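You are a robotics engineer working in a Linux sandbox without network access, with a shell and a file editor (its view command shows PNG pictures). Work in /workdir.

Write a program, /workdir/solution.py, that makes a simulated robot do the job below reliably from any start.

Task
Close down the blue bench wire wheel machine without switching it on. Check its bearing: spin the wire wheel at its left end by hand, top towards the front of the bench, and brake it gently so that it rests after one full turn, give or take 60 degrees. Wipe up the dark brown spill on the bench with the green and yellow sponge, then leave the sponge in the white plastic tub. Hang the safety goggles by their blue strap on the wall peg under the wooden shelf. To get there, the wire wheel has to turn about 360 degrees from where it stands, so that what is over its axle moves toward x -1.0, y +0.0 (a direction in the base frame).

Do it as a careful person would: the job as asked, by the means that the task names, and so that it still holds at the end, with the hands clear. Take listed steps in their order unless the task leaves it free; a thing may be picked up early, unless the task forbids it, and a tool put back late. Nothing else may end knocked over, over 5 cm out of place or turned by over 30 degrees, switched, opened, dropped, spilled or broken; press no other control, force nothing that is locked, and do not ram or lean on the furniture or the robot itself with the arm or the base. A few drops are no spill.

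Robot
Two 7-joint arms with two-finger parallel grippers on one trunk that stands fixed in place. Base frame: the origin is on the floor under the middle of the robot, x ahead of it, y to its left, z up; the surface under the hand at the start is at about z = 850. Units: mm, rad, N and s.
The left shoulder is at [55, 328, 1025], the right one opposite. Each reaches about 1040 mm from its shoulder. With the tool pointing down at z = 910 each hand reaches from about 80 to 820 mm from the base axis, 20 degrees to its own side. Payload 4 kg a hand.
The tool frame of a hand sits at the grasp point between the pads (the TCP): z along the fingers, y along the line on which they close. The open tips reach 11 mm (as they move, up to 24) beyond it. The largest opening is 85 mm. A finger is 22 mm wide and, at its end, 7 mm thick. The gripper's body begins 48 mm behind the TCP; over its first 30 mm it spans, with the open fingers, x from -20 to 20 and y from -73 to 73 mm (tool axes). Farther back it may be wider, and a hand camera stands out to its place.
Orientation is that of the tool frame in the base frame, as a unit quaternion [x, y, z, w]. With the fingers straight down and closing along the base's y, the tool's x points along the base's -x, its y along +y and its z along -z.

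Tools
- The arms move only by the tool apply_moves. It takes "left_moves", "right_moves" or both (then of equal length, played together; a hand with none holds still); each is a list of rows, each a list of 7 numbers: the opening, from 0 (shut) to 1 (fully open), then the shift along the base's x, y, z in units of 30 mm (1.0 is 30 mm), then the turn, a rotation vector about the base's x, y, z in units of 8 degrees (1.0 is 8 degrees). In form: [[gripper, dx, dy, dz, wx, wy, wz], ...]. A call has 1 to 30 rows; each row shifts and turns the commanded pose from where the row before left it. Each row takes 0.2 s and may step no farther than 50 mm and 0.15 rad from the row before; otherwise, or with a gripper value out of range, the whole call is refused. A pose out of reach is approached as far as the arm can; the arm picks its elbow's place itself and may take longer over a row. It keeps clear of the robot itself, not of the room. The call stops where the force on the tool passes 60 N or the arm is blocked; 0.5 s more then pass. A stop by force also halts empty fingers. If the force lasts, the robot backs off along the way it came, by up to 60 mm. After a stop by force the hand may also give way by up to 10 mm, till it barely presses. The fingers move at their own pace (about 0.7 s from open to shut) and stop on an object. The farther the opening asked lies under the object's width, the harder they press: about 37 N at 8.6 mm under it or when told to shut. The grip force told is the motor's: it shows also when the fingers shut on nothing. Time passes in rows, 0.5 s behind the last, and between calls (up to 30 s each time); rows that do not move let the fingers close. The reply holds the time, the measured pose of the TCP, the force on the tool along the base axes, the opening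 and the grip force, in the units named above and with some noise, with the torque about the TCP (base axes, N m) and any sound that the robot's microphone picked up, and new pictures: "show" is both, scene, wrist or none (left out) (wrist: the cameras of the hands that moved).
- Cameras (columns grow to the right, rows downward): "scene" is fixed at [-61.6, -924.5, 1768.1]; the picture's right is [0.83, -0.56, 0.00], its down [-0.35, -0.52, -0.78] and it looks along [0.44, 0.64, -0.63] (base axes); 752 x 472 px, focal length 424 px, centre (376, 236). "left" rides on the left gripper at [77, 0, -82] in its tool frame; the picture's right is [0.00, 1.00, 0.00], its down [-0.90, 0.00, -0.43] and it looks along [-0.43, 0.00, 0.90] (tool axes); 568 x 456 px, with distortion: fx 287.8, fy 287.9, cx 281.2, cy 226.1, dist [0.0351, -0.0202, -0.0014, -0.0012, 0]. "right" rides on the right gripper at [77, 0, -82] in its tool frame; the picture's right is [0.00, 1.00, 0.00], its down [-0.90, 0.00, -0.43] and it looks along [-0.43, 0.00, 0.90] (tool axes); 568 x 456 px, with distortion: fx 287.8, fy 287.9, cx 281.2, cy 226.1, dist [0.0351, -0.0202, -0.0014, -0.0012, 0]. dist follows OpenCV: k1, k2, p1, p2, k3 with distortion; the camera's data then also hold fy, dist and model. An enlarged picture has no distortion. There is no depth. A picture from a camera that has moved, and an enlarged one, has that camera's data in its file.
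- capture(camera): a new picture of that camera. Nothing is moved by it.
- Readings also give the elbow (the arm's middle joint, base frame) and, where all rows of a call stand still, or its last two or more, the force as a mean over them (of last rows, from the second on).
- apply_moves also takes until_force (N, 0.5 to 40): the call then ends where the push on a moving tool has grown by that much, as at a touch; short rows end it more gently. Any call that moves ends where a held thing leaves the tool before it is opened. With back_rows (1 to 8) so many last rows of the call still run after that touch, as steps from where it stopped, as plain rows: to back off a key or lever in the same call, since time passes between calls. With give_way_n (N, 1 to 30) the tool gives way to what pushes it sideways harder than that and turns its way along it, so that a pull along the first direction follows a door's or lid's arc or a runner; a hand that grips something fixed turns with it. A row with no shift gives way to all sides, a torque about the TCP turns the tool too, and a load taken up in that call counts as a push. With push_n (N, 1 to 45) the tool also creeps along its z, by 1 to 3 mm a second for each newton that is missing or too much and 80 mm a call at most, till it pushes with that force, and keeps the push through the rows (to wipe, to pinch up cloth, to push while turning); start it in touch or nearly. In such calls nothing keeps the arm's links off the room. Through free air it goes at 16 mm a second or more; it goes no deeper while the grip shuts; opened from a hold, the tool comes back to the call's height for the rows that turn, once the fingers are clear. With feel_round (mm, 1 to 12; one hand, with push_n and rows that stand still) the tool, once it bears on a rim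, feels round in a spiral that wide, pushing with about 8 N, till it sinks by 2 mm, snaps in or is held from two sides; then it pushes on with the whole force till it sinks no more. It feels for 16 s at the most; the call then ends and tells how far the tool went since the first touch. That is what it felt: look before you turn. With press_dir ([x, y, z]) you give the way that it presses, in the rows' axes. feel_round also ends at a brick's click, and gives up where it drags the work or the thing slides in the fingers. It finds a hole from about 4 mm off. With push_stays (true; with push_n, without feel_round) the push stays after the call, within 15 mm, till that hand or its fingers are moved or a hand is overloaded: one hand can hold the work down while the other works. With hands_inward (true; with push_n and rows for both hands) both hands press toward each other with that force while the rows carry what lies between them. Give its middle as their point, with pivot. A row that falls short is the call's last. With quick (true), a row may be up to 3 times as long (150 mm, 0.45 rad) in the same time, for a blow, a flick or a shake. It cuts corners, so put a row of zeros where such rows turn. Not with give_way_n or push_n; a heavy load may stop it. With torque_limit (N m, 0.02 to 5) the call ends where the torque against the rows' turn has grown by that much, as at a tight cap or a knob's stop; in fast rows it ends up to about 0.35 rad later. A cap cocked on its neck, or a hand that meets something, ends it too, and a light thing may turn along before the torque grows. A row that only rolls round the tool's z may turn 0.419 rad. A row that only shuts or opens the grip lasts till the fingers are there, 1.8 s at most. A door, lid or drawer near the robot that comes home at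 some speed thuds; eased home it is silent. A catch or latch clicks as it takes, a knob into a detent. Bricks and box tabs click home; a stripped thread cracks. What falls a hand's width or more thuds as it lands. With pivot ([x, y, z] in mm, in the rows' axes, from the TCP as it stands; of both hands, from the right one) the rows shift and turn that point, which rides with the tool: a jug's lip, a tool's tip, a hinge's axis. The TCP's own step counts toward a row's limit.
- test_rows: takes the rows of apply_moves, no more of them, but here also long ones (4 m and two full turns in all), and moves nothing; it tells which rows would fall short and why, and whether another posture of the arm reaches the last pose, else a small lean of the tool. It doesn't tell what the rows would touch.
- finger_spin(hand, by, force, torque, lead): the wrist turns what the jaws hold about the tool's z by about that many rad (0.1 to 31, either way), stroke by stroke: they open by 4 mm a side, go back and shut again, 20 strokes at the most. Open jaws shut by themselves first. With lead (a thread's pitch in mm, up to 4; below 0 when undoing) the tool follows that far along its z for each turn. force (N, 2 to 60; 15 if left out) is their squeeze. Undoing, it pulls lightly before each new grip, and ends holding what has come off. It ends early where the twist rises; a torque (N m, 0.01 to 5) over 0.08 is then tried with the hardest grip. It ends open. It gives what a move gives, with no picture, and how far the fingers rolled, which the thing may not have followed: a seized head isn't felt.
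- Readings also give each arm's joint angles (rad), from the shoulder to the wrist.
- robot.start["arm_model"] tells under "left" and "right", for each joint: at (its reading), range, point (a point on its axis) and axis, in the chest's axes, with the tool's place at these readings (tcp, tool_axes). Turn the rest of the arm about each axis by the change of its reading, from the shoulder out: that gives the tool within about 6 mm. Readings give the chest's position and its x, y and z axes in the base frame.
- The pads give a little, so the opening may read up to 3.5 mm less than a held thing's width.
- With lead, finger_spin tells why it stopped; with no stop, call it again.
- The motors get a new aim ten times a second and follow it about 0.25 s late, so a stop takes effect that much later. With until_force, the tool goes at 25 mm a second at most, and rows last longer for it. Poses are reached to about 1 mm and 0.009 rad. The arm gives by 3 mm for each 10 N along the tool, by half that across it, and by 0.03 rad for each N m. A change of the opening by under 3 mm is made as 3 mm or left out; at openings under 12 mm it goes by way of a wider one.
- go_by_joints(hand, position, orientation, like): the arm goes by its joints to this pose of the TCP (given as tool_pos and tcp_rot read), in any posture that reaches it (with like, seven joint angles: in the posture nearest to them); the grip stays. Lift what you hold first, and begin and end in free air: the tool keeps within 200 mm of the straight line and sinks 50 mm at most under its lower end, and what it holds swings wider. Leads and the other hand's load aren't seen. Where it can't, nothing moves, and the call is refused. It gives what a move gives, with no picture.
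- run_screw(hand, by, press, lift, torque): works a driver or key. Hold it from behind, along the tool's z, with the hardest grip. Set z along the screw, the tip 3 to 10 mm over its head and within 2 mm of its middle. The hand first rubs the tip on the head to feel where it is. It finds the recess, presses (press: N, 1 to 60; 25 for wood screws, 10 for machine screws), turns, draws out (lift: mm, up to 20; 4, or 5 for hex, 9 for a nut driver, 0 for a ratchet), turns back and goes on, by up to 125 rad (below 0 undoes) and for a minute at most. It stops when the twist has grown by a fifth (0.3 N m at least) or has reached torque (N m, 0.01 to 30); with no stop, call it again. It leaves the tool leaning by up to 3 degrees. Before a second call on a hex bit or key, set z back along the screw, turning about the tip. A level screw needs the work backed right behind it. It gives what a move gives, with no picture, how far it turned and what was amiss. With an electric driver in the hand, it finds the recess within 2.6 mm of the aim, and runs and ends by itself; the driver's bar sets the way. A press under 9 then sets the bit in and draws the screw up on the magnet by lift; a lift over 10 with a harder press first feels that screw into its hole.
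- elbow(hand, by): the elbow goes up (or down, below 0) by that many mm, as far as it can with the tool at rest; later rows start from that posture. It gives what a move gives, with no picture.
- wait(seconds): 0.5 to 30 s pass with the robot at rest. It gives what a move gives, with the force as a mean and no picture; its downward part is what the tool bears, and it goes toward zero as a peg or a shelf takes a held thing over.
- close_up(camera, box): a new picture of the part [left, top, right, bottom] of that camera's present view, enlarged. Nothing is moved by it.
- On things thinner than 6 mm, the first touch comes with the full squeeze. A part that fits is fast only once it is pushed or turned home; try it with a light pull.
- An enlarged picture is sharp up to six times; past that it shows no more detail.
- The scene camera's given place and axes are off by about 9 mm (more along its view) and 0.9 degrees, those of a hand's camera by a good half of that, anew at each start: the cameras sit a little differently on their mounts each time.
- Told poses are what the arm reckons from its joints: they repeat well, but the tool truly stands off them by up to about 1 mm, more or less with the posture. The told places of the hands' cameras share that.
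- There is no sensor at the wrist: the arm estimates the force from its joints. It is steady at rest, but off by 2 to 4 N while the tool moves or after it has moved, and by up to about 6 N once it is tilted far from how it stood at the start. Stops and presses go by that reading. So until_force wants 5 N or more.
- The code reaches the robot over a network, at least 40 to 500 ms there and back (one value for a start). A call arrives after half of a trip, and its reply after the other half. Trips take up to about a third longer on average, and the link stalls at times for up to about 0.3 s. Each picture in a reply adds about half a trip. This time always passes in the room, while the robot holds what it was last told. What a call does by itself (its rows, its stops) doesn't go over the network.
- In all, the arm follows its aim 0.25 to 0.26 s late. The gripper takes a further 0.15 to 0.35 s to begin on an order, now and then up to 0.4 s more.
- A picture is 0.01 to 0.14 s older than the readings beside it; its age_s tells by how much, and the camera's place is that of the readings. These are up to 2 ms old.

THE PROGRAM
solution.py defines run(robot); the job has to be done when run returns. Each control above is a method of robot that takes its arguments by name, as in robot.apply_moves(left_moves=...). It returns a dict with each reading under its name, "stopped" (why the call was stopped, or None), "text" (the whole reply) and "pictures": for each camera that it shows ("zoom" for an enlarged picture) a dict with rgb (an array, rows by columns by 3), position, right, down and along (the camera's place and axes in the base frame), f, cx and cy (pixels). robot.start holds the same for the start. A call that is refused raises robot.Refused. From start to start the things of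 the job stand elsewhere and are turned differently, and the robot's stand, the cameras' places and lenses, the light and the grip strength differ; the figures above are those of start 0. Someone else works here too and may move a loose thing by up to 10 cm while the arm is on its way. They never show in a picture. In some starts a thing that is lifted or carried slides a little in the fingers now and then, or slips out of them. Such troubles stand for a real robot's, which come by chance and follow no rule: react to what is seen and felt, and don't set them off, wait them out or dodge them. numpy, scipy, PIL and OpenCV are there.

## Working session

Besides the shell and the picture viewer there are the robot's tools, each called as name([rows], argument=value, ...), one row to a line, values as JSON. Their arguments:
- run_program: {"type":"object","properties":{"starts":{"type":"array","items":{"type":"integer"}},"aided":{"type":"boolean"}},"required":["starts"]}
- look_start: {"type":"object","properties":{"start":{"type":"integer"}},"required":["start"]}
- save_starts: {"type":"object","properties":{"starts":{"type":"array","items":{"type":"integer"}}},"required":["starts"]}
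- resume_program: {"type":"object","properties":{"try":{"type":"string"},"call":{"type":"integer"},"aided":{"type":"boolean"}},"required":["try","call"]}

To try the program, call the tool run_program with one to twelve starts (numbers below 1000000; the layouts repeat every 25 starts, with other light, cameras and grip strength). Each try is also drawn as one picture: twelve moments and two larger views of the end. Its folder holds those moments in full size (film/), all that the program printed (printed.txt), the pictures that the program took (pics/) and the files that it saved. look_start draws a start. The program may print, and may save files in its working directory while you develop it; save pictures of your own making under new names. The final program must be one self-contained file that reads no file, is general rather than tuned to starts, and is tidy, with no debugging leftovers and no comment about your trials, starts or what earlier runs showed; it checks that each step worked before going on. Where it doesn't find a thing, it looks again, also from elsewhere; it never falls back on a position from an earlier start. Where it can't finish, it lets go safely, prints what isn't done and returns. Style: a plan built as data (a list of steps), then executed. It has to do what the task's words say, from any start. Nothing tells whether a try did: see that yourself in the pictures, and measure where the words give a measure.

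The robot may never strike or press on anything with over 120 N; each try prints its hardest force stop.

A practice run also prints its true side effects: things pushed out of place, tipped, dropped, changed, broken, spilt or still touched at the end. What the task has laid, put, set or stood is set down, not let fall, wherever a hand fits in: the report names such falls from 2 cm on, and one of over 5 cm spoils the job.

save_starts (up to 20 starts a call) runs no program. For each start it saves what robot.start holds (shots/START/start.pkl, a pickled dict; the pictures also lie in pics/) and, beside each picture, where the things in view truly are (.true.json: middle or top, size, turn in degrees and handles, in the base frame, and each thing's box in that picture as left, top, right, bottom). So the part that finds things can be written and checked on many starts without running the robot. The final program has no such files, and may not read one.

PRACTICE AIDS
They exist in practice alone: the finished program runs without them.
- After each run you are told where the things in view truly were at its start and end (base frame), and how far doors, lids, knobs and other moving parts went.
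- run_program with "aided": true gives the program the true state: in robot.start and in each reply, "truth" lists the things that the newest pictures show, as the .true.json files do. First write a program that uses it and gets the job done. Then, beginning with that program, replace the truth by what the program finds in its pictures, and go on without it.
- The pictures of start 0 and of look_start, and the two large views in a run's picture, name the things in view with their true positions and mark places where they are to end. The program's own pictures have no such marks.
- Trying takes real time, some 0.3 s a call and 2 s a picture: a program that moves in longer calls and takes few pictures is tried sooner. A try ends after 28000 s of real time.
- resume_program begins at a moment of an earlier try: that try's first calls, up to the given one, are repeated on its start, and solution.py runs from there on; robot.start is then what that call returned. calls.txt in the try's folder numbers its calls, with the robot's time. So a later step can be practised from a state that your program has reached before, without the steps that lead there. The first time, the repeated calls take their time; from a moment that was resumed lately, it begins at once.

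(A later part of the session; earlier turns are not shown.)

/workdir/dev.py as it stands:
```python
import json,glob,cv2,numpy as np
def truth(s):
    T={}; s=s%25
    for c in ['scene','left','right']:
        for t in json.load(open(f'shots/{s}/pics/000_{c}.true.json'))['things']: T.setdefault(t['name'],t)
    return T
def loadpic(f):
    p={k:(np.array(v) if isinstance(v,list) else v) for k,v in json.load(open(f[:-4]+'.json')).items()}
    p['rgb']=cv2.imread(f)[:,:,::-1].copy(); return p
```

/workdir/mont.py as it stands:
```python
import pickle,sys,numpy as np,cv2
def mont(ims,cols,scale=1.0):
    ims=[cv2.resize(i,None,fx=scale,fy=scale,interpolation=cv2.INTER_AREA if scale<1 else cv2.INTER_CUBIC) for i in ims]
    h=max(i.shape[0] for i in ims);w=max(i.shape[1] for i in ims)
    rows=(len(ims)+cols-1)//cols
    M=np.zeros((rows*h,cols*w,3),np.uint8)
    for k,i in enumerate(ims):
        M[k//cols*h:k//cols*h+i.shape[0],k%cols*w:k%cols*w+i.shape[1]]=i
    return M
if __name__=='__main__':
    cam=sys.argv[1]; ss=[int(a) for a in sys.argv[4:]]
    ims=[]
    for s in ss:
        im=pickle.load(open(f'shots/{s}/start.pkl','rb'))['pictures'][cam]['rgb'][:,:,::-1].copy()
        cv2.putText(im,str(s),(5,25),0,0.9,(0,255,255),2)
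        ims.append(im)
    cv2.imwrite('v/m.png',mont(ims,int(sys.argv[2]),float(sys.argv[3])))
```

```bash
cd /workdir && cat src/d_steps.py
```

```text
# ---------------------------------------------------------------- the robot's knowledge

FINDERS = {"machine": find_machine, "spill": find_spill, "sponge": find_sponge,
           "tub": find_tub, "goggles": find_goggles}

# Where a hand looks from, as (x, y toward its own side, z, yaw toward its own side, pitch).
SURVEY = [(380, 335, 1230, 0, 0), (530, 200, 1250, 0, 30), (370, 170, 1080, -70, 0)]
FURTHER_LOOKOUTS = [(480, 480, 1200, 0, 25), (300, 560, 1150, 40, 10), (330, 100, 1150, -20, 15),
                    (560, 330, 1220, 30, 20), (600, 100, 1230, -20, 35)]

# What a hand carries: its name, its pose in the tool frame and the tool's pose when it was taken.
Load = namedtuple("Load", "name in_hand taken_at size")


class Job:
    """The two hands, and where the things were last seen."""

    def __init__(self, robot):
        readings = dict(robot.start)
        self.left, self.right = (Hand(robot, name, readings) for name in ("left", "right"))
        self.hands = (self.right, self.left)
        self.seen = {}
        self.wires = None
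        self.wheel_turn = 0.0
        self.peg = None

    def other(self, hand):
        return self.left if hand is self.right else self.right

    def holder(self, name):
        return next((hand for hand in self.hands if hand.load and hand.load.name == name), None)

    def where(self, name):
        if self.seen.get(name) is None:
            self.seen[name] = self.search(name)
        return self.seen[name]

    def forget(self, names):
        self.seen.update(dict.fromkeys(names))

    def search(self, name, first=None):
        """Look from one place after another until the thing is clearly seen."""
        found = []
        for hand in sorted(self.hands, key=lambda hand: (hand.load is not None, hand is not first)):
            self.other(hand).park()
            for lookout in SURVEY + FURTHER_LOOKOUTS:
                sighting = best_sighting(FINDERS[name], [look_from(hand, lookout)])
                if sighting and sighting.trust > 0.6:
                    return sighting
                found += [sighting] if sighting else []
        if not found:
            raise Trouble(f"the {name} cannot be found")
        return max(found, key=lambda sighting: sighting.trust)

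    def home_in(self, hand, name, hover_over, height):
        """Hover over a loose thing, and follow it until a new picture shows it in the same place."""
        def approach(sighting):
            self.other(hand).park()
            hand.travel(hover_over(sighting), height)
            return hand.pose

        for _ in range(6):
            before = self.where(name)
            hover = approach(before)
            now = best_sighting(FINDERS[name], [hand.look()], before)
            if now is None:
                hand.rise(hover.p[2] + 170)
                now = best_sighting(FINDERS[name], [hand.look()], before)
            now = self.seen[name] = now or self.search(name, first=hand)
            if norm(now.pose.p - before.pose.p) < 8 and hover_over(now).near(hover, 20.0, 0.2):
                approach(now)
                return now
        raise Trouble(f"the {name} cannot be kept in sight")


def look_from(hand, lookout):
    x, y, z, yaw, pitch = lookout
    hand.travel(pointing([x, y * hand.side, z], yaw * hand.side, pitch), height=1150)
    return hand.look()


def survey(job):
    """Look over the bench, set the cameras right and note where the things are."""
    views = []
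    for hand in job.hands:
        own = [hand.look()]
        hand.rise(CLEAR)
        own += [look_from(hand, lookout) for lookout in SURVEY]
        hand.park()
        hand.mount, hand.gains = find_mount(own), find_gains(own)
        views += [view.corrected(hand.mount, hand.gains) for view in own]
    for name, finder in FINDERS.items():
        job.seen[name] = best_sighting(finder, views)


# ---------------------------------------------------------------- the wire wheel

WHEEL_RADIUS = 69.0
WHEEL_FACE = 10 * Y
OUTWARD = unit([-0.743, 0, 0.669])      # where the finger tips meet the rim, in front of the guard
ONWARD = np.cross(-Y, OUTWARD)          # the way the rim is to move there
RIM_PRESS = 3.5
FLICK_TURN = 70.0                       # degrees that one flick is good for
BRAKED_TURN = 32.0                      # degrees through which the fingers can stay on the rim
# The watching camera's place from the hub, nearly on the wheel's axis, with its yaw, pitch and roll.
WATCH_POSTS = [((-10, 320, 43), -74, 78, -90), ((-25, 370, 45), -72, 80, -90), ((0, 290, 45), -76, 76, -90)]


def at_rim(hub, radius, onward):
    return Pose(hub + radius * OUTWARD + onward * ONWARD, axes(-OUTWARD, -ONWARD))


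class WheelWatch:
    """The left hand's camera, posted where it sees the wheel's left face."""

    def __init__(self, job):
        self.job, self.posts = job, list(WATCH_POSTS)
        self._take_post()

    def _take_post(self):
        if not self.posts:
            raise Trouble("the wheel's turn cannot be read")
        hub = self.job.where("machine").pose.p
        offset, *bearing = self.posts.pop(0)
        self.job.left.travel(with_camera_at(hub + offset, *bearing), height=1150)
        pixels = self.job.left.look().project(hub + box((-85, 85), (10,), (-85, 85)))
        self.frame = [*map(int, pixels.min(0)), *map(int, pixels.max(0))]

    def read(self):
        """Degrees that the wheel has turned in all; it must be read after each stroke."""
        job = self.job
        while True:
            try:
                view = job.left.look_closer(self.frame)
                self.hub = wheel_middle(view, job.where("machine").pose.p + WHEEL_FACE) - WHEEL_FACE
                wires = wire_pattern(view, self.hub + WHEEL_FACE)
                angle, clarity = (0, np.inf) if job.wires is None else turn_of_pattern(job.wires, wires)
                if clarity > 1.5:
                    job.wires = wires
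                    job.wheel_turn += (angle + 90) % 360 - 90
                    return job.wheel_turn
            except Trouble:
                pass
            self._take_post()


def bear_on_rim(hand, hub, onward):
    """Feel for the rim with the shut finger tips, and press on it lightly."""
    touching = WHEEL_RADIUS + TIP_REACH
    hand.line(at_rim(hub, touching + 12, onward), step=20.0)
    if not hand.feel(at_rim(hub, touching - 10, onward), force=6.0, step=2.0):
        raise Trouble("the fingers did not meet the wheel")
    if abs((hand.pose.p - hub) @ OUTWARD - touching) > 9:
        raise Trouble("the fingers met something that is not the wheel's rim")
    hand.play([-OUTWARD * RIM_PRESS / 2] * 2)


def flick(hand, hub, degrees):
    """One quick stroke along the rim, after which the wheel runs on by itself."""
    bear_on_rim(hand, hub, -8)
    hand.play([ONWARD * 70 * np.sqrt(np.clip((degrees - 36) / 36, 0.3, 1.15))], quick=True)
    hand.play([OUTWARD * 15])


def spin_and_brake(hand, hub, degrees):
    """Run the wheel up, stay on its rim and slow it to a stop."""
    bear_on_rim(hand, hub, TIP_HALF_WIDTH - 3)
    angles = np.radians(degrees) * np.cumsum([0, 0.2, 0.3, 0.22, 0.14, 0.08, 0.04, 0.02])
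    rim = np.outer(np.cos(angles), OUTWARD) + np.outer(np.sin(angles), ONWARD)
    hand.play(np.diff(rim * (WHEEL_RADIUS - RIM_PRESS), axis=0))
    hand.play([rim[-1] * 8] * 2)


def spin_wheel(job):
    """The bearing drags, so the wheel is spun in several strokes; the last one brakes it."""
    hand = job.right
    hand.set_opening(0)
    clear = at_rim(job.where("machine").pose.p, 150, 0)
    hand.travel(clear, height=1150)
    watch = WheelWatch(job)
    for _ in range(16):
        to_go = 360 - watch.read()
        if to_go < 15:
            break
        if to_go > BRAKED_TURN + 40:
            free = to_go - BRAKED_TURN
            flick(hand, watch.hub, free / np.ceil(free / FLICK_TURN - 0.15))
        else:
            spin_and_brake(hand, watch.hub, min(to_go, BRAKED_TURN))
        hand.withdraw()
    hand.line(clear)
    if abs(watch.read() - 360) > 45:
        raise Trouble(f"the wheel has turned by {job.wheel_turn:.0f} degrees")
    job.left.park()
    hand.park()
    hand.set_opening(FULL_OPENING)


# ---------------------------------------------------------------- the sponge

CARRY = 1060.0              # the sponge is carried at this height
SPONGE_SQUEEZE = 0.61       # the opening, as a part of the sponge's width
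SPONGE_DEPTH = 4.0          # the TCP goes this far below the sponge's top
WIPE_PUSH = 8.0
TUB_FLOOR = BENCH + 4
TUB_PLAY = 8.3              # between the open fingers and the sponge; more would jam them in the tub
SLIDE_OFF = (13.0, -48.0)   # the TCP from the tub's middle toward the camera: at the sponge, and off its end


def easiest(hand, options):
    """The first list of poses that the hand reaches; each option has two ways round."""
    for ways in options:
        ranked = []
        for poses in ways:
            if hand.reaches(*poses):
                joints = hand.posture(poses[0])
                ranked.append((twist(joints) + 0.3 * abs(joints[6] - hand.joints[6]), poses))
        if ranked:
            return min(ranked, key=lambda entry: entry[0])[1]
    return None


def upright_over(hand, pose, places, leans):
    """Tool poses over a thing, with the camera toward either of its ends.

    Each place is a distance toward the camera and a height over the bench.
    """
    def poses(end, lean):
        yaw = np.degrees(heading(end))
        return [hand.leaning(pointing(pose.p + along * end + up * Z, yaw), lean) for along, up in places]

    return easiest(hand, ([poses(side * pose.R[:, 0], lean) for side in (1, -1)] for lean in leans))


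def sponge_grasp(hand, sponge):
    hover, grasp = (0, sponge.size[2] + 90), (0, sponge.size[2] - SPONGE_DEPTH)
    return upright_over(hand, sponge.pose, [hover, grasp], leans=(0, 6, -6, -12, -18))


def over_tub(hand, tub, leans=(0, 6, -6, 12, -12, -18)):
    return upright_over(hand, tub.pose, [(along, up) for along in SLIDE_OFF for up in (115, 25)], leans)


def wiping_corners(hand, spill, size):
    """Tool poses at the ends of two lanes in which the sponge, broadside on, covers the spill."""
    along = spill.size[0] / 2 + 6
    aside = max(spill.size[1] / 2 + 16 - size[0] / 2, 8)
    corners = spill.pose.p + box((-along, along), (-aside, aside), (size[2] - SPONGE_DEPTH,))
    return easiest(hand, [[[pointing(corner, yaw) for corner in corners] for yaw in (90, -90)]])


def needs(ways, what):
    if not ways:
        raise Trouble(f"the {what} is out of reach")
    return ways


def seize(hand, opening, name, sighting):
    hand.set_opening(opening)
    if not hand.grips():
        raise Trouble(f"the fingers missed the {name}")
    hand.load = Load(name, hand.pose.inverse().times(sighting.pose), hand.pose, sighting.size)


def release(hand, opening):
    hand.load = None
    hand.set_opening(opening)


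def take_sponge(job, hand):
    if job.holder("sponge") is hand:
        return
    if job.holder("sponge"):
        set_down(job, job.holder("sponge"))
    hand.set_opening(FULL_OPENING)
    sponge = job.home_in(hand, "sponge", lambda seen: needs(sponge_grasp(hand, seen), "sponge")[0], CARRY)
    grasp = Pose(sponge.pose.p + Z * (sponge.size[2] - SPONGE_DEPTH), hand.pose.R)
    hand.set_opening(sponge.size[1] + 18)
    if hand.feel(grasp) and hand.pose.p[2] > grasp.p[2] + 5:
        raise Trouble("the fingers met something on their way to the sponge")
    job.seen["sponge"] = None
    seize(hand, SPONGE_SQUEEZE * sponge.size[1], "sponge", sponge)
    hand.withdraw()


def set_down(job, hand):
    """Put the hand's load back where it was taken."""
    load = hand.load
    job.other(hand).park()
    hand.travel(load.taken_at.shifted(50 * Z), CARRY if load.name == "sponge" else CLEAR)
    hand.feel(load.taken_at.shifted(-4 * Z))
    release(hand, load.size[1] + 18)
    job.seen[load.name] = Sighting(load.taken_at.times(load.in_hand), 0.5, load.size)
    hand.withdraw()


def stain_left(hand, spill):
    """Square millimetres at the spill's place that are much darker than the bench round it."""
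    tool = hand.pose
    hand.go(hand.drawn_in(Pose(spill.pose.p + 215 * Z - 85 * tool.R[:, 0], tool.R)))
    view = hand.look()
    grid = bench_grid(spill.pose.p[:2] - spill.size / 2 - 25, spill.pose.p[:2] + spill.size / 2 + 25, 1.0)
    in_sight = view.sample(view.hidden | grown(opened(sponge_mask(view), 7), 9), grid, outside=1) == 0
    if in_sight.mean() < 0.7:
        raise Trouble("the place of the spill is hidden")
    light = cv2.GaussianBlur(view.sample(view.rgb[..., 1:].sum(2), grid), (0, 0), 1)
    stain = opened(in_sight & (light < 0.48 * np.percentile(light[in_sight], 60)), 3)
    return float(stain[15:-15, 15:-15].sum())


def rub(hand, corners):
    """Press the sponge on the bench and go to and fro in each lane."""
    hand.travel(corners[0].shifted(50 * Z), CARRY)
    if not hand.feel(corners[0].shifted(-12 * Z)):
        raise Trouble("the sponge did not meet the bench")
    path = [corners[index].p for index in (0, 2, 0, 2, 0, 1, 3, 1, 3, 1) * 2 + (0,)]
    shifts = []
    for stroke in np.diff(path, axis=0):
        count = int(np.ceil(norm(stroke) / 22))
        shifts += [stroke / count] * count
    hand.play(shifts, push_n=WIPE_PUSH)
    hand.withdraw()


def wipe_spill(job):
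    spill = job.where("spill")
    hand = job.holder("sponge")
    if hand is None:
        sponge, tub = job.where("sponge"), job.seen["tub"]
        able = [hand for hand in (job.left, job.right)
                if sponge_grasp(hand, sponge) and wiping_corners(hand, spill, sponge.size)]
        hand = max(needs(able, "sponge"), key=lambda hand: bool(tub and over_tub(hand, tub, leans=(0,))))
        take_sponge(job, hand)
    for _ in range(3):
        rub(hand, needs(wiping_corners(hand, spill, hand.load.size), "spill"))
        if stain_left(hand, spill) < 60:
            return
    set_down(job, hand)
    raise Trouble("some of the spill is still there")


def lies_in(tub, sponge):
    return bool(np.all(np.abs(tub.pose.inverse().apply(sponge.pose.p)[:2]) < (50, 30)))


def lay_in_tub(hand, tub):
    """Set the sponge on the tub's floor, and slide the open fingers off its end."""
    length, width, height = size = hand.load.size
    along = tub.pose.R[:, 0] * np.sign(tub.pose.R[:, 0] @ hand.pose.R[:, 0])
    resting, beside = (Pose(tub.pose.at_height(TUB_FLOOR + height + 4).p + place * along, hand.pose.R)
                       for place in SLIDE_OFF)
    hand.feel(resting.shifted(-18 * Z))
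    if hand.pose.p[2] > resting.p[2] + 16:
        raise Trouble("the sponge met something above the tub's floor")
    hand.line(resting.at_height(max(hand.pose.p[2], resting.p[2])))
    release(hand, width + TUB_PLAY)
    hand.line(beside, step=15.0)
    hand.line(beside.shifted(35 * Z), step=15.0)
    view = hand.look()
    lying_there = view.outline(resting.apply(slab(length, width, 6, (4, height))))
    if sponge_mask(view).sum() > 1.35 * lying_there.sum():
        hand.line(beside, step=15.0)
        hand.line(resting.shifted(-4 * Z), step=15.0)
        seize(hand, SPONGE_SQUEEZE * width, "sponge", Sighting(tub.pose, 0.5, size))
        raise Trouble("the sponge came up with the fingers")
    hand.withdraw()


def stow_sponge(job):
    holder = job.holder("sponge")
    if holder is None and lies_in(job.where("tub"), job.where("sponge")):
        return
    able = [hand for hand in (job.left, job.right) if over_tub(hand, job.where("tub"))]
    hand = max(needs(able, "tub"), key=lambda hand: hand is holder)
    take_sponge(job, hand)
    tub = job.home_in(hand, "tub", lambda seen: needs(over_tub(hand, seen), "tub")[0], CARRY)
    lay_in_tub(hand, tub)
    hand.rise(BENCH + 200)
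    view = hand.look()
    sponge = job.seen["sponge"] = best_sighting(find_sponge, [view])
    tub = job.seen["tub"] = best_sighting(find_tub, [view], tub) or tub
    if sponge is None or not lies_in(tub, sponge):
        raise Trouble("the sponge is not seen in the tub")
    hand.park()
    hand.set_opening(FULL_OPENING)


# ---------------------------------------------------------------- the goggles

# Points on the outside of the nearly shut gripper and its camera, in the tool frame.
GRIPPER = np.vstack([box((-x, 0, x), (-y, 0, y), (z,)) for x, y, z in (
    (11, 18, 24), (11, 20, 5), (13, 26, -13), (16, 42, -28), (18, 54, -46), (20, 67, -64), (38, 60, -85),
    (45, 45, -120), (48, 48, -160), (48, 48, -220))]
    + [box((62, 92), (-15, 15), (-97, -67)), box((60, 100), (-45, 0, 45), (-170, -130))])
# Points on the outside of the goggles, in their own frame.
GOGGLES = np.vstack([strap_points(np.linspace(-1.95, 1.95, 27), (-9, 9)), VISOR,
                     box((-83, 83), (-35, -20, -5), (20, 40, 60))])
# What the hand must keep clear of: the machine from its hub, the wall's fittings from the peg.
MACHINE_BLOCKS = [((-62, 62), (-238, -40), (-130, 62)), ((-70, 90), (-45, 25), (-130, 85)),
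                  ((-100, 70), (-205, -65), (-130, -60)), ((-112, -60), (-60, 38), (-130, -30))]
WALL_BLOCKS = [((-60, 60), (-400, 400), (53, 80)), ((48, 60), (-400, 400), (-300, 80)),
               ((-20, 60), (79, 400), (-104, -84)), ((-20, 60), (115, 400), (-150, -53)),
               ((-35, -5), (-108, -90), (30, 53)), ((-5, 25), (-108, -90), (7, 53)),
               ((25, 60), (-108, -90), (-16, 53))]
PEG_FROM_HUB = np.array([160.0, 50.0, 324.0])   # where to look first
OVER_PEG = np.array([-10.0, 0.0, 33.0])         # the strap's back, between the peg's tip and the shelf
STRAP_OPENING = 32.0
GRIP_PLAY = np.array([6.0, 2.0, 6.0, 0.15, 0.3, 0.08])
HANGING_PLAY = np.array([25.0, 12.0, 6.0, 0.3, 0.3, 0.3])


def locate_peg(job):
    hand = job.right
    job.left.park()
    near = job.where("machine").pose.p + PEG_FROM_HUB
    views = []
    for aside, back in ((-120, 300), (50, 300), (-40, 380), (-260, 340), (160, 340)):
        post = with_camera_at(near + [-back, aside, 45], -np.degrees(np.arctan2(aside, back + 50)), 90)
        if hand.reaches(post):
            hand.travel(post)
            views.append(hand.look())
            job.peg = find_peg(views, near)
            if job.peg is not None:
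                return
    raise Trouble("the peg is nowhere to be seen")


def hanging(peg, lean=13.0, swing=0.0, roll=0.0):
    """The goggles' pose with the back of the strap over the peg."""
    rotation = (turn(Z * np.radians(swing)) @ turn(-Y * np.radians(lean)) @ turn(X * np.radians(roll))
                @ np.column_stack([-Y, Z, -X]))
    return Pose(peg + OVER_PEG - rotation @ STRAP_BACK, rotation)


def pose_to_hang(hand, peg, in_hand):
    """The tool's pose that brings the strap over the peg with the most room to spare, or None."""
    points = np.vstack([in_hand.inverse().apply(GRIPPER), GOGGLES])
    options = []
    for shift in box((0, -12), (-3, -9), (0,)):
        for lean, swing, roll in box((5, 13, 21), (-10, 0, 10, 20), (-10, -5, 0, 5)):
            goggles = hanging(peg + shift, lean, swing, roll)
            spots = goggles.apply(points) - peg
            room = clearance(np.vstack([spots - drop * Z for drop in (0, 17, 34)]), WALL_BLOCKS)
            if room > 0:
                awry = abs(lean - 13) + abs(swing - 5) + abs(roll) + norm(shift)
                options.append((min(room, 12) - awry / 5, goggles.times(in_hand.inverse())))
    ranked = (tool for _, tool in sorted(options, key=lambda option: -option[0]))
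    return next((tool for tool in ranked if hand.reaches(tool, tool.shifted(-200 * X))), None)


def strap_grasp(job, hand, goggles):
    """Hover and grasp poses at the strap, beside its back, with the camera toward that back."""
    hub = job.where("machine").pose.p
    options = []
    for angle, lean in ((a, b) for a in (-0.9, 0.9, -0.7, 0.7, -1.1, 1.1) for b in (0, 8, 16)):
        spot, toward_back = goggles.pose.apply(strap_points(angle * np.array([1, 0.9]), (0,)))
        grasp = hand.leaning(pointing(spot, np.degrees(heading(toward_back - spot))), lean)
        tips = grasp.apply(box((-11, 11), (-9, 9), (TIP_REACH,)))
        grasp = grasp.shifted(grasp.R[:, 2] * (BENCH + 3.5 - tips[:, 2].min()) / grasp.R[2, 2])
        room = clearance(grasp.apply(GRIPPER) - hub, MACHINE_BLOCKS)
        if room > 6:
            at_hand = grasp.near(hand.pose, 130.0, 0.3)
            options.append((min(room, 35) - lean - 40 * abs(abs(angle) - 0.9) - 15 * (angle > 0)
                            + 6 * at_hand, grasp))
    for _, grasp in sorted(options, key=lambda option: -option[0]):
        hover = grasp.shifted(-100 * grasp.R[:, 2])
        if hand.reaches(grasp, hover) and pose_to_hang(hand, job.peg, grasp.inverse().times(goggles.pose)):
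            return hover, grasp
    raise Trouble("the strap is out of reach")


def look_at_grip(hand):
    """See how the goggles sit in the fingers now."""
    tool, view = hand.pose, hand.look()
    found = follow_goggles(view, tool.times(hand.load.in_hand), tool, GRIP_PLAY, stiffness=6.0)
    if found.trust < 0.35:
        raise Trouble("the strap is not seen in the fingers")
    hand.load = hand.load._replace(in_hand=tool.inverse().times(found.pose))


def take_goggles(job, hand):
    hand.set_opening(STRAP_OPENING)
    goggles = job.home_in(hand, "goggles", lambda seen: strap_grasp(job, hand, seen)[0], 1130)
    grasp = strap_grasp(job, hand, goggles)[1]
    if hand.feel(grasp) and hand.pose.p[2] > grasp.p[2] + 5:
        raise Trouble("the fingers met something on their way to the strap")
    job.seen["goggles"] = None
    seize(hand, 0, "goggles", goggles._replace(size=(0, 14, 0)))
    off_machine = unit((goggles.pose.p - job.where("machine").pose.p + 130 * Y) * [1, 1, 0])
    hand.way_back = [hand.drawn_in(grasp.shifted(100 * Z + 30 * off_machine))]
    hand.withdraw()
    look_at_grip(hand)


def hang_goggles(job):
    hand = job.right
    if job.peg is None:
        locate_peg(job)
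    if not job.holder("goggles"):
        take_goggles(job, hand)

    def over_peg():
        return needs(pose_to_hang(hand, job.peg, hand.load.in_hand), "peg")

    hand.travel(over_peg().shifted(-200 * X), height=1280)
    look_at_grip(hand)
    hand.line(over_peg().shifted(-105 * X), step=25)
    look_at_grip(hand)
    hand.line(over_peg().shifted(-100 * X), step=25)
    if hand.feel(over_peg()):
        raise Trouble("the hand met something on its way to the peg")
    hand.feel(hand.pose.shifted(-(OVER_PEG[2] + 3) * Z), force=10.0, step=3.0)
    release(hand, 22)
    hand.way_back = [hand.pose.shifted(-150 * hand.pose.R[:, 2])]
    hand.withdraw()
    hand.set_opening(FULL_OPENING)
    check_hanging(job, hand)
    hand.park()


def check_hanging(job, hand):
    expected = hanging(job.peg).shifted(-OVER_PEG)
    for aside in (-40, -140, 60):
        hand.line(with_camera_at(job.peg + [-300, aside, 45], -np.degrees(np.arctan2(aside, 300)), 90))
        found = follow_goggles(hand.look(), expected, Pose(job.peg, np.eye(3)), HANGING_PLAY)
        if found.trust > 0.4 and clearance(found.pose.apply(STRAP_BAND) - job.peg,
                                           [((-56, 48), (-4, 4), (-8, 0))]) < 10:
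            return
    raise Trouble("the goggles are not seen on the peg")


# ---------------------------------------------------------------- the plan

# The things of a step are looked for afresh if it fails more than once.
Step = namedtuple("Step", "aim action things tries")

PLAN = [
    Step("look over the bench", survey, [], 2),
    Step("spin the wire wheel through one turn and brake it", spin_wheel, ["machine"], 4),
    Step("wipe up the spill with the sponge", wipe_spill, ["sponge"], 6),
    Step("leave the sponge in the tub", stow_sponge, ["sponge", "tub"], 6),
    Step("hang the goggles on the peg", hang_goggles, ["goggles"], 6),
]


def back_off(job, give_up):
    """Bring the hands into free air; on giving up, set down what they hold."""
    for hand in job.hands:
        try:
            hand.withdraw()
            if not hand.grips():
                hand.load = None
            if hand.load and give_up:
                set_down(job, hand)
            if not hand.load:
                hand.park()
                hand.set_opening(FULL_OPENING)
        except Trouble as trouble:
            print(f"While backing off: {trouble}.")


def carry_out(job, step):
    for attempt in range(1, step.tries + 1):
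        try:
            step.action(job)
            return True
        except Trouble as trouble:
            print(f"Could not yet {step.aim}: {trouble}.")
            if attempt > 1:
                job.forget(step.things)
            back_off(job, give_up=attempt == step.tries)
    return False


def run(robot):
    job = Job(robot)
    undone = [step.aim for step in PLAN if not carry_out(job, step)]
    print("Not done: " + "; ".join(undone) + "." if undone else "All is done.")
```

```bash
cd /workdir && for s in 1002 1012; do echo == $s; head -3 runs/034_start$s/calls.txt | cut -c1-250; grep -n -i -E "stop|left the|leav|slip" runs/034_start$s/calls.txt | cut -c1-260 | tail -12; done; cat mk.sh; cat lg.sh; cat sh.py; cat sm.py; ls
```

```text
== 1002
1 0.1 s capture
2 1.5 s apply_moves
3 10.0 s go_by_joints
== 1012
1 0.1 s capture
2 1.2 s apply_moves
3 9.7 s go_by_joints
#!/bin/bash
# mk.sh [final]
cd /workdir
if [ "$1" = final ]; then cat src/*.py > solution.py; else cat src/*.py dbg.py > solution.py; fi
python -m pyflakes solution.py 2>/dev/null; python -c "import ast;ast.parse(open('solution.py').read())" && wc -l solution.py
#!/bin/bash
# lg.sh RUNDIR 'step regex' [n]
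awk "/== STEP $2/{f=1} f" runs/$1/log.txt | head -${3:-60} | sed -e 's/stopped in row \([0-9]*\) ([a-z]* hand): /STOP\1 /' -e 's/np.float64//' -e 's/  */ /g' | cut -c1-${4:-170}
"""sh.py RUN n... : show dumps with all sightings"""
from off import *
from mont import mont
import sys
ims=[]
for n in sys.argv[2:]:
    d=sys.argv[1]
    if ':' in n: d,n=n.split(':'); d=sys.argv[1][:4]+'start'+d
    a,k,T=undump(d,int(n))
    if callable(a[0]): v=a[1][0]; xs=[x for x in a[0](v) if x]; name=a[0].__name__
    else: v=a[0]; xs=[follow_goggles(*a,**k)]; name='find_goggles'
    im=v.rgb[:,:,::-1].copy()
    if name=='find_goggles':
        b,w=strap_mask(v, v.scale(v.on_plane(v.centre, BENCH + 40)[0])); im[b]=(255,0,255)
    for x in xs:
        pts={'find_goggles':np.vstack([STRAP_LINE,VISOR]),'find_tub':TUB_BODY}.get(name, slab(*(x.size[:2] if x.size is not None else (20,20)),6,(x.size[2] if x.size is not None and len(x.size)>2 else 0,)))
        if x.trust>0.05 or len(xs)<3:
            for p in v.project(x.pose.apply(pts)): cv2.circle(im,tuple(np.int32(np.clip(p,-999,999)).tolist()),1,(0,255,255),-1)
    print(n,name,[(x.pose.p.round().tolist(),round(np.degrees(heading(x.pose.R[:,0]))),round(x.trust,2)) for x in xs],'tool',v.tool.p)
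    ims.append(im)
cv2.imwrite('v/m.png',mont(ims,min(len(ims),4),1 if len(ims)<4 else 0.85))
"""summary of the logs of a run number"""
import sys,glob,re
for d in sorted(glob.glob(f'runs/{sys.argv[1]}_start*'),key=lambda d:int(d.split('start')[1])):
    L=open(d+'/log.txt').read().splitlines(); o=d.split('/')[1]
    tp=[re.findall(r'\d[\d.]*',l.replace('float64',''))[:2] for l in L if 'turn_of_pattern' in l]
    o+=' turns '+','.join(f"{(float(a)+90)%360-90:.0f}" for a,b in tp)+f" minclar {min([float(b) for a,b in tp] or [0]):.1f}"
    o+=' stain '+','.join(l.split()[-1][:5] for l in L if 'stain_left' in l)
    o+=' follow '+','.join(re.findall(r'trust ([\d.]+)',l)[0] for l in L if 'follow_goggles' in l)
    o+=' find '+','.join((l.split()[2][5:7]+(re.findall(r'trust [01]?([\d.]+)',l) or ['-'])[0]) for l in L if 'best_sighting' in l)[:150]
    o+=f" refused {sum('REFUSED' in l for l in L)}"
    print(o)
    for l in L:
        if l.startswith('!!'): print('    ',l[l.index('] ')+2:][:230].replace('<run_path>.',''), re.findall(r"\('(\w+)'",l)[1:4])
cal0.py
chk.py
dbg.py
dev.py
e1.py
e10.py
e2.py
e3.py
e4.py
e5.py
e6.py
e7.py
e8.py
e9.py
ed.py
kin.py
lg.sh
lib0.py
mk.sh
mm.py
mont.py
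off.py
off2.py
pics
runs
sh.py
shots
sm.py
solution.py
src
src_bak1
start0
t1.py
t10.py
t11.py
t12.py
t13.py
t14.py
t15.py
t16.py
t17.py
t18.py
t19.py
t2.py
t20.py
t21.py
t22.py
t23.py
t24.py
t25.py
t26.py
t27.py
t28.py
t29.py
t3.py
t30.py
t31.py
t32.py
t33.py
t34.py
t35.py
t36.py
t4.py
t5.py
t6.py
t7.py
t8.py
t9.py
tab.py
v
vis0.py
wv.py
```

```bash
cd /workdir && cat dbg.py; cat mont.py; for s in 1002 1012; do echo == $s; ls runs/034_start$s/pics/*.png | xargs -n1 basename | tr '\n' ' '; echo; done; awk '$1>=140 && $1<=200' runs/034_start1002/calls.txt | tr '\n' ';'; echo;  awk '$1>=135 && $1<=200' runs/034_start1012/calls.txt | tr '\n' ';'
```

```text
# ======== DEBUG HARNESS
import time as _time
np.set_printoptions(precision=1, suppress=True, linewidth=200)
_log = open("log.txt", "w")
_T = {}
def _P(*a):
    print(*a, file=_log, flush=True)
class _Spy:
    def __init__(s, r):
        s._r = r; s.start = r.start; s.Refused = r.Refused; s.n = 0; s._t(r.start)
    def _t(s, out):
        t = out.get("truth") or []
        for x in (t["things"] if isinstance(t, dict) else t): _T[x["name"]] = x
    def __getattr__(s, name):
        f = getattr(s._r, name)
        def g(**k):
            try: out = f(**k)
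            except s.Refused as e:
                _P("REFUSED", name, e, {a: np.round(b, 1) for a, b in k.items() if a in ("position", "like")}); raise
            s.n += 1; s._t(out)
            if "left_tool_pos" in out:
                h = k.get("hand") or ("left" if "left_moves" in k else "right")
                opt = {a: b for a, b in k.items() if a in ("until_force", "push_n", "quick")}
                _P(f" {s.n} t{out['time_s']:.0f} {name[:2]} {h[0]}", np.array(out[h + "_tool_pos"]), "F", np.array(out[h + "_contact_force"]), "w", out[h + "_gripper_width"], "g", out[h + "_grip_force"], "q", np.array(out[h + "_joint angles"]), opt or "", out["stopped"] or "")
            else: _P(f" {s.n} {name} {k}")
            return out
        return g
def _fmt(r):
    if isinstance(r, Sighting): return f"{r.pose.p} yaw {np.degrees(heading(r.pose.R[:, 0])):.0f} trust {r.trust:.2f} {r.size}"
    return r
def _wrap(name, show=_fmt):
    f = globals()[name]
    def g(*a, **k):
        r = f(*a, **k); _P("#", name, getattr(a[0], "__name__", ""), show(r)); return r
    globals()[name] = g
for _n in ["best_sighting", "wheel_middle", "turn_of_pattern", "stain_left", "find_peg", "follow_goggles"]: _wrap(_n)
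_wrap("find_mount", lambda m: (m[:3], np.degrees(m[3:])))
_wrap("find_gains", lambda g: (100 * g))
_gih = look_at_grip
def look_at_grip(hand):
    before = hand.load.in_hand; _gih(hand); a = hand.load.in_hand
    _P("# in hand back", a.apply(STRAP_BACK), "turned", np.degrees(turn_between(before.R, a.R)), "moved", a.apply(STRAP_BACK) - before.apply(STRAP_BACK))
_co = carry_out
def carry_out(job, step):
    _P("== STEP", step.aim); r = _co(job, step); _P("== END", r, "turn", job.wheel_turn, "peg", job.peg); return r
_bo = back_off
def back_off(job, give_up):
    import traceback; _P("!! TROUBLE", [(f.name, f.lineno) for f in traceback.extract_tb(__import__("sys").exc_info()[2])], traceback.format_exc().splitlines()[-1]); _bo(job, give_up)
_run = run
def run(robot):
    _run(_Spy(robot))
import pickle as _pk
_vi = View.__init__
def _init(s, picture, tool, opening, mount, gains=1.0):
    _vi(s, picture, tool, opening, mount, gains); s.mount = mount
View.__init__ = _init
_dn = [0]
def _plain(x):
    if isinstance(x, View): return ("View", dict(x.picture), _plain(x.tool), x.opening, x.mount, x.gains)
    if isinstance(x, Sighting): return None
    if isinstance(x, Pose): return ("Pose", x.p, x.R)
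    if isinstance(x, list): return [_plain(y) for y in x]
    return getattr(x, "__name__", x)
def _dump(name):
    f = globals()[name]
    def g(*a, **k):
        if not (name == "best_sighting" and len(a[1]) > 1):
            _dn[0] += 1; _pk.dump(([_plain(x) for x in a], k, dict(_T)), open(f"d{_dn[0]:02d}_{name[:4]}.pkl", "wb")); _P("# dump", _dn[0])
        return f(*a, **k)
    globals()[name] = g
for _n in ["best_sighting", "follow_goggles"]: _dump(_n)
import pickle,sys,numpy as np,cv2
def mont(ims,cols,scale=1.0):
    ims=[cv2.resize(i,None,fx=scale,fy=scale,interpolation=cv2.INTER_AREA if scale<1 else cv2.INTER_CUBIC) for i in ims]
    h=max(i.shape[0] for i in ims);w=max(i.shape[1] for i in ims)
    rows=(len(ims)+cols-1)//cols
    M=np.zeros((rows*h,cols*w,3),np.uint8)
    for k,i in enumerate(ims):
        M[k//cols*h:k//cols*h+i.shape[0],k%cols*w:k%cols*w+i.shape[1]]=i
    return M
if __name__=='__main__':
    cam=sys.argv[1]; ss=[int(a) for a in sys.argv[4:]]
    ims=[]
    for s in ss:
        im=pickle.load(open(f'shots/{s}/start.pkl','rb'))['pictures'][cam]['rgb'][:,:,::-1].copy()
        cv2.putText(im,str(s),(5,25),0,0.9,(0,255,255),2)
        ims.append(im)
    cv2.imwrite('v/m.png',mont(ims,int(sys.argv[2]),float(sys.argv[3])))
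== 1002
000_left.png 000_right.png 000_scene.png 001_right.png 005_right.png 007_right.png 011_right.png 015_left.png 019_left.png 021_left.png 025_left.png 039_left.png 040_zoom.png 048_zoom.png 057_zoom.png 065_zoom.png 074_zoom.png 082_zoom.png 090_zoom.png 098_zoom.png 100_zoom.png 114_left.png 133_left.png 136_left.png 144_left.png 147_left.png 155_right.png 159_right.png 167_right.png 173_right.png 181_right.png 183_right.png 186_right.png 189_right.png 192_right.png 194_right.png 196_right.png 198_right.png 203_left.png 205_left.png 208_left.png 212_left.png 214_left.png 216_left.png 218_left.png 220_left.png 227_right.png 229_right.png 232_right.png 236_right.png 238_right.png 240_right.png 242_right.png 244_right.png 249_left.png 251_left.png 254_left.png 257_left.png 260_left.png 262_left.png 264_left.png 266_left.png 272_right.png 275_right.png 278_right.png 281_right.png 283_right.png 285_right.png 288_right.png 290_right.png 294_left.png 296_left.png 299_left.png 303_left.png 305_left.png 307_left.png 309_left.png 311_left.png 318_right.png 320_right.png 323_right.png 326_right.png 328_right.png 330_right.png 333_right.png 335_right.png 339_left.png 341_left.png 344_left.png 348_left.png 350_left.png 352_left.png 354_left.png 356_left.png 362_right.png 365_right.png 368_right.png 371_right.png 373_right.png 375_right.png 377_right.png 379_right.png 384_left.png 386_left.png 389_left.png 392_left.png 394_left.png 397_left.png 399_left.png 402_left.png 
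== 1012
000_left.png 000_right.png 000_scene.png 001_right.png 005_right.png 007_right.png 011_right.png 015_left.png 019_left.png 021_left.png 025_left.png 039_left.png 040_zoom.png 048_zoom.png 057_zoom.png 065_zoom.png 074_zoom.png 082_zoom.png 090_zoom.png 098_zoom.png 100_zoom.png 113_left.png 131_left.png 135_left.png 143_left.png 146_left.png 154_right.png 158_right.png 166_right.png 177_right.png 179_right.png 183_right.png 186_right.png 188_right.png 190_right.png 193_right.png 195_right.png 199_left.png 201_left.png 205_left.png 208_left.png 210_left.png 212_left.png 215_left.png 217_left.png 223_right.png 225_right.png 229_right.png 232_right.png 234_right.png 237_right.png 239_right.png 242_right.png 246_left.png 248_left.png 251_left.png 255_left.png 257_left.png 259_left.png 261_left.png 263_left.png 269_right.png 271_right.png 273_right.png 283_right.png 285_right.png 288_right.png 291_right.png 293_right.png 297_right.png 299_right.png 301_right.png 305_left.png 307_left.png 311_left.png 314_left.png 316_left.png 318_left.png 320_left.png 322_left.png 329_right.png 331_right.png 334_right.png 337_right.png 339_right.png 342_right.png 345_right.png 347_right.png 351_left.png 353_left.png 356_left.png 359_left.png 361_left.png 364_left.png 366_left.png 368_left.png 374_right.png 376_right.png 379_right.png 383_right.png 385_right.png 387_right.png 389_right.png 391_right.png 395_left.png 397_left.png 401_left.png 404_left.png 406_left.png 408_left.png 410_left.png 412_left.png 
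140 271.9 s apply_moves;141 273.4 s apply_moves;142 274.9 s apply_moves;143 275.0 s capture;144 277.7 s apply_moves;145 279.6 s go_by_joints;146 284.6 s go_by_joints;147 286.4 s apply_moves;148 287.9 s apply_moves;149 289.8 s apply_moves;150 290.0 s capture;151 292.4 s apply_moves;152 292.6 s capture;153 297.4 s go_by_joints;154 298.5 s apply_moves;155 298.7 s capture;156 300.3 s apply_moves;157 303.3 s apply_moves;158 303.5 s capture;159 306.6 s apply_moves;160 306.8 s capture;161 311.3 s apply_moves;162 311.4 s capture;163 315.7 s apply_moves;164 315.8 s capture;165 320.4 s apply_moves;166 320.5 s capture;167 324.9 s go_by_joints;168 327.1 s go_by_joints;169 329.0 s apply_moves;170 329.1 s capture;171 331.1 s apply_moves;172 331.3 s capture;173 337.6 s go_by_joints;174 338.6 s apply_moves;175 338.8 s capture;176 340.4 s apply_moves;177 344.1 s apply_moves;178 344.2 s capture;179 348.4 s apply_moves;180 348.6 s capture;181 352.5 s apply_moves;182 352.7 s capture;183 356.5 s apply_moves;184 356.7 s capture;185 361.0 s apply_moves;186 361.1 s capture;187 364.9 s apply_moves;188 367.7 s go_by_joints;189 369.9 s go_by_joints;190 371.4 s apply_moves;191 373.8 s apply_moves;192 374.0 s capture;193 376.4 s apply_moves;194 376.6 s capture;195 381.6 s go_by_joints;196 383.4 s apply_moves;197 383.6 s capture;198 385.2 s apply_moves;199 388.1 s apply_moves;200 388.3 s capture;
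135 242.6 s go_by_joints;136 244.0 s apply_moves;137 244.0 s capture;138 245.7 s apply_moves;139 250.4 s apply_moves;140 251.9 s apply_moves;141 253.2 s apply_moves;142 255.3 s apply_moves;143 262.8 s go_by_joints;144 264.5 s apply_moves;145 265.9 s apply_moves;146 267.5 s apply_moves;147 267.5 s capture;148 270.7 s apply_moves;149 270.8 s capture;150 277.0 s go_by_joints;151 278.0 s apply_moves;152 278.0 s capture;153 279.6 s apply_moves;154 282.4 s apply_moves;155 282.4 s capture;156 286.0 s apply_moves;157 286.1 s capture;158 290.3 s apply_moves;159 290.3 s capture;160 293.6 s apply_moves;161 293.6 s capture;162 297.6 s apply_moves;163 297.6 s capture;164 301.7 s go_by_joints;165 303.8 s go_by_joints;166 305.5 s apply_moves;167 305.6 s capture;168 307.6 s apply_moves;169 307.6 s capture;170 313.4 s go_by_joints;171 314.3 s apply_moves;172 314.4 s capture;173 315.8 s apply_moves;174 318.7 s apply_moves;175 318.8 s capture;176 322.4 s apply_moves;177 322.4 s capture;178 326.1 s apply_moves;179 326.2 s capture;180 329.9 s apply_moves;181 329.9 s capture;182 333.9 s apply_moves;183 334.0 s capture;184 336.5 s apply_moves;185 339.1 s go_by_joints;186 341.2 s go_by_joints;187 342.5 s apply_moves;188 344.9 s apply_moves;189 344.9 s capture;190 347.1 s apply_moves;191 347.2 s capture;192 352.3 s go_by_joints;193 354.0 s apply_moves;194 354.1 s capture;195 355.5 s apply_moves;196 358.3 s apply_moves;197 358.3 s capture;198 361.8 s apply_moves;199 361.9 s capture;200 365.1 s go_by_joints;
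```

```bash
cd /workdir && cat > pm.py <<'E'
"""pm.py out cols scale files..."""
import sys,cv2
from mont import mont
ims=[]
for f in sys.argv[4:]:
    im=cv2.imread(f); cv2.putText(im,f.split('/')[-3][-5:]+' '+f.split('/')[-1][:-4],(5,25),0,0.8,(0,255,255),2); ims.append(im)
cv2.imwrite(sys.argv[1],mont(ims,int(sys.argv[2]),float(sys.argv[3])))
E
a=runs/034_start1002/pics; b=runs/034_start1012/pics
python pm.py v/m.png 4 0.8 $a/167_right.png $a/173_right.png $a/181_right.png $a/183_right.png $b/166_right.png $b/177_right.png $b/179_right.png $b/283_right.png
awk '$1>=125 && $1<=152' runs/034_start1002/calls.txt | tr '\n' ';'; echo;  awk '$1>=125 && $1<=150' runs/034_start1012/calls.txt | tr '\n' ';'; cat $a/173_right.json
```

```text
125 237.2 s go_by_joints;126 240.4 s go_by_joints;127 243.5 s go_by_joints;128 243.7 s capture;129 246.7 s go_by_joints;130 249.5 s go_by_joints;131 249.8 s capture;132 251.4 s apply_moves;133 254.3 s go_by_joints;134 257.0 s go_by_joints;135 259.8 s go_by_joints;136 262.5 s go_by_joints;137 264.0 s apply_moves;138 264.2 s capture;139 267.1 s apply_moves;140 271.9 s apply_moves;141 273.4 s apply_moves;142 274.9 s apply_moves;143 275.0 s capture;144 277.7 s apply_moves;145 279.6 s go_by_joints;146 284.6 s go_by_joints;147 286.4 s apply_moves;148 287.9 s apply_moves;149 289.8 s apply_moves;150 290.0 s capture;151 292.4 s apply_moves;152 292.6 s capture;
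125 218.3 s go_by_joints;126 221.3 s go_by_joints;127 221.3 s capture;128 224.6 s go_by_joints;129 227.7 s go_by_joints;130 227.7 s capture;131 229.4 s apply_moves;132 232.8 s go_by_joints;133 236.1 s go_by_joints;134 239.3 s go_by_joints;135 242.6 s go_by_joints;136 244.0 s apply_moves;137 244.0 s capture;138 245.7 s apply_moves;139 250.4 s apply_moves;140 251.9 s apply_moves;141 253.2 s apply_moves;142 255.3 s apply_moves;143 262.8 s go_by_joints;144 264.5 s apply_moves;145 265.9 s apply_moves;146 267.5 s apply_moves;147 267.5 s capture;148 270.7 s apply_moves;149 270.8 s capture;150 277.0 s go_by_joints;{"position": [446.7, -224.5, 1058.7], "right": [0.9987, 0.0501, -0.005], "down": [0.0474, -0.9016, 0.4301], "along": [0.017, -0.4298, -0.9028], "f": 287.8, "cx": 281.2, "cy": 226.1, "fy": 287.9, "dist": [0.0351, -0.0202, -0.0014, -0.0012, 0], "model": "radial", "age_s": 0.028}
```

View /workdir/v/m.png

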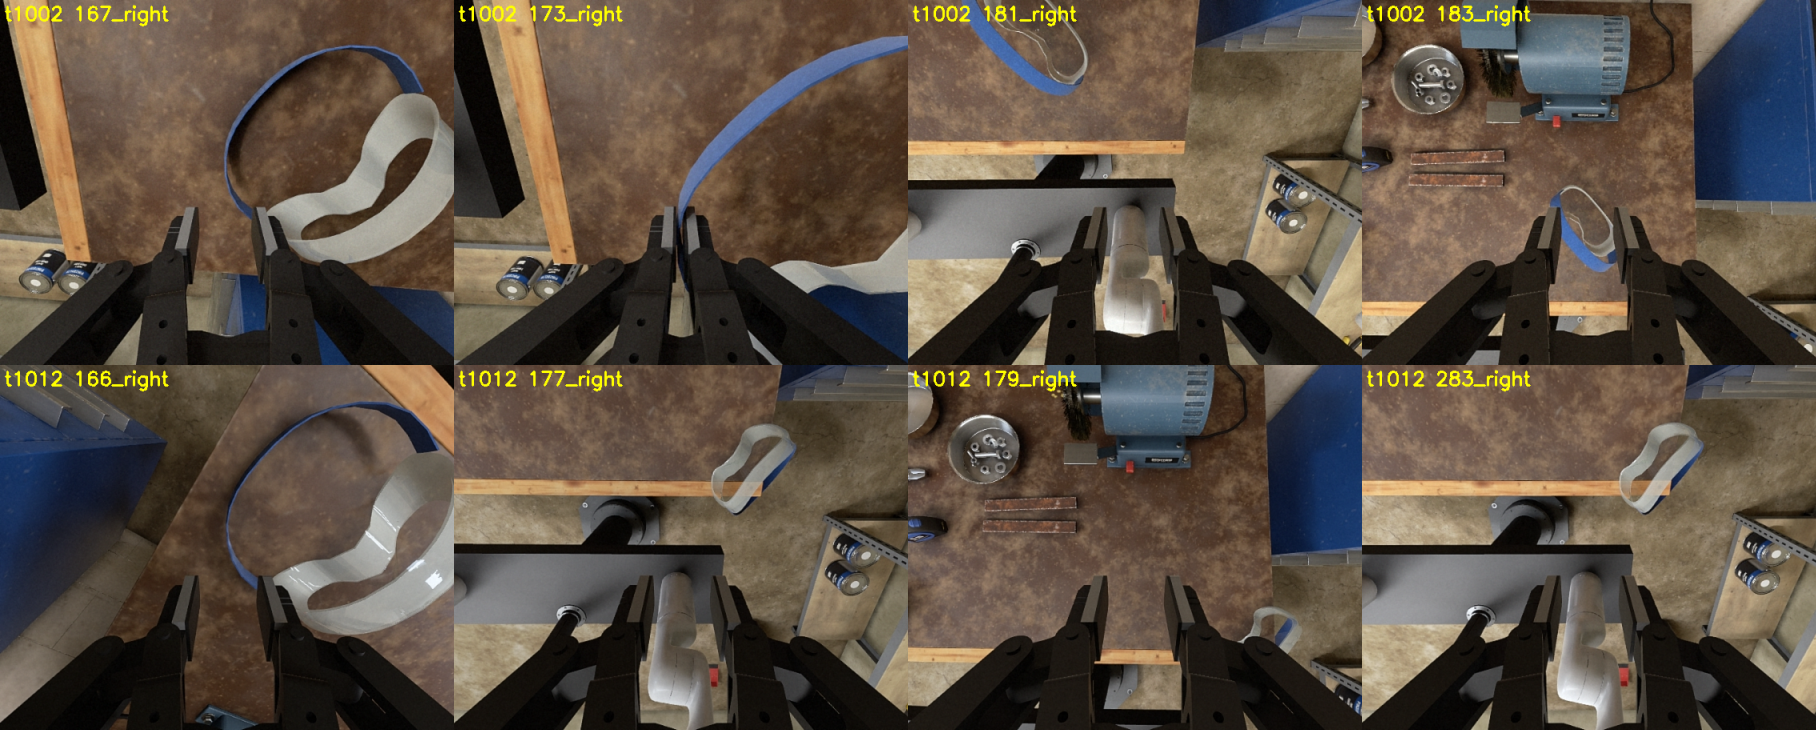

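```bash
cd /workdir && cp solution.py final_v1.py && cp -r src src_bak2 && ./mk.sh && cat off.py ed.py chk.py | head -120
```

```text
1524 solution.py
"""offline helpers: build Views from saved pictures"""
import glob,json,os,time,numpy as np,cv2
from dev import *
exec(''.join(open(f).read() for f in sorted(glob.glob('src/[a-c]_*.py'))))
np.set_printoptions(precision=1,suppress=True,linewidth=200)
CAMR=np.array([[0,1,0],[-0.902,0,-0.431],[-0.431,0,0.902]]).T
def mkview(f,opening=85,mount=np.zeros(6)):
    p=loadpic(f) if isinstance(f,str) else f
    C=np.column_stack([p['right'],p['down'],p['along']]); R=Rotation.from_matrix(C@CAMR.T).as_matrix()
    v=View(p,Pose(p['position']-R@CAMERA_PLACE,R),opening,mount); v.mount=mount; return v
def tpose(T,n):
    t=T[n]; c=t.get('pivot',t['centre'])
    if n=='sponge':
        k=np.array(t['corners']); a=k[1]-k[0]; b=k[2]-k[1]; d=a if np.hypot(*a[:2])>np.hypot(*b[:2]) else b
        return c[0],c[1],np.degrees(np.arctan2(d[1],d[0]))
    return c[0],c[1],t.get('yaw',0)
def err(s,T,n):
    x,y,a=tpose(T,n); m=360 if 'gog' in n else 180
    return np.array([s.pose.p[0]-x,s.pose.p[1]-y,(np.degrees(heading(s.pose.R[:,0]))-a+m/2)%m-m/2])
FIND={'wire wheel':find_machine,'sponge':find_sponge,'plastic tub':find_tub,'safety goggles':find_goggles}
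import re
def mounts(d):
    L=[l for l in open(d+'/log.txt') if 'find_mount' in l]
    o=[]
    for l in L[-2:]:
        n=np.array(re.findall(r'-?\d+\.?\d*',l),float); o.append(np.r_[n[:3],np.radians(n[3:])])
    return dict(right=o[0],left=o[1])
def startno(d): return int(d.split('start')[1])
import pickle
def _un(x):
    if isinstance(x,tuple) and isinstance(x[0],str) and x[0]=='View': return View(x[1],_un(x[2]),*x[3:])
    if isinstance(x,tuple) and isinstance(x[0],str) and x[0]=='Pose': return Pose(x[1],x[2])
    if isinstance(x,list): return [_un(y) for y in x]
    if isinstance(x,str): return globals()[x]
    return x
def undump(d,n):
    a,k,T=pickle.load(open(glob.glob(f'runs/{d}/d{n:02d}_*.pkl')[0],'rb')); return [_un(x) for x in a],k,T
def rep(f,old,new):
    p='src/'+{'a':'a_base','b':'b_hand','c':'c_find','d':'d_steps'}[f]+'.py'
    s=open(p).read(); assert s.count(old)==1,(s.count(old),old); open(p,'w').write(s.replace(old,new))
def between(f,start,end,new):
    p='src/'+{'a':'a_base','b':'b_hand','c':'c_find','d':'d_steps'}[f]+'.py'
    s=open(p).read(); assert s.count(start)==1,(s.count(start),start); i=s.index(start); j=s.index(end,i) if end else len(s)
    open(p,'w').write(s[:i]+new+s[j:])
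import dis,builtins,types,ast,re
s=open('solution.py').read(); g={}; c=compile(s,'s','exec'); exec(c,g)
def walk(c):
    for i in dis.get_instructions(c):
        if i.opname in('LOAD_GLOBAL',) and i.argval not in g and not hasattr(builtins,i.argval): print('undefined',i.argval,c.co_name)
    for k in c.co_consts:
        if isinstance(k,types.CodeType): walk(k)
walk(c)
for n in ast.parse(s).body:
    if isinstance(n,(ast.Import,ast.ImportFrom)):
        for a in n.names:
            if len(re.findall(r'\b'+(a.asname or a.name)+r'\b',s))<2: print('unused import',a.name)
for f in ast.walk(ast.parse(s)):
    if isinstance(f,ast.FunctionDef):
        L={x.id for x in ast.walk(f) if isinstance(x,ast.Name) and isinstance(x.ctx,ast.Load)}
        S={x.id for x in ast.walk(f) if isinstance(x,ast.Name) and isinstance(x.ctx,ast.Store)}|{a.arg for a in f.args.args}
        if S-L-{'_','self'}: print('unused local',f.name,S-L-{'_','self'})
print('checked')
```

resume_program(try="034_start1012", call=0, aided=true)

```text
refused: call: 1 to 369 in that try
```

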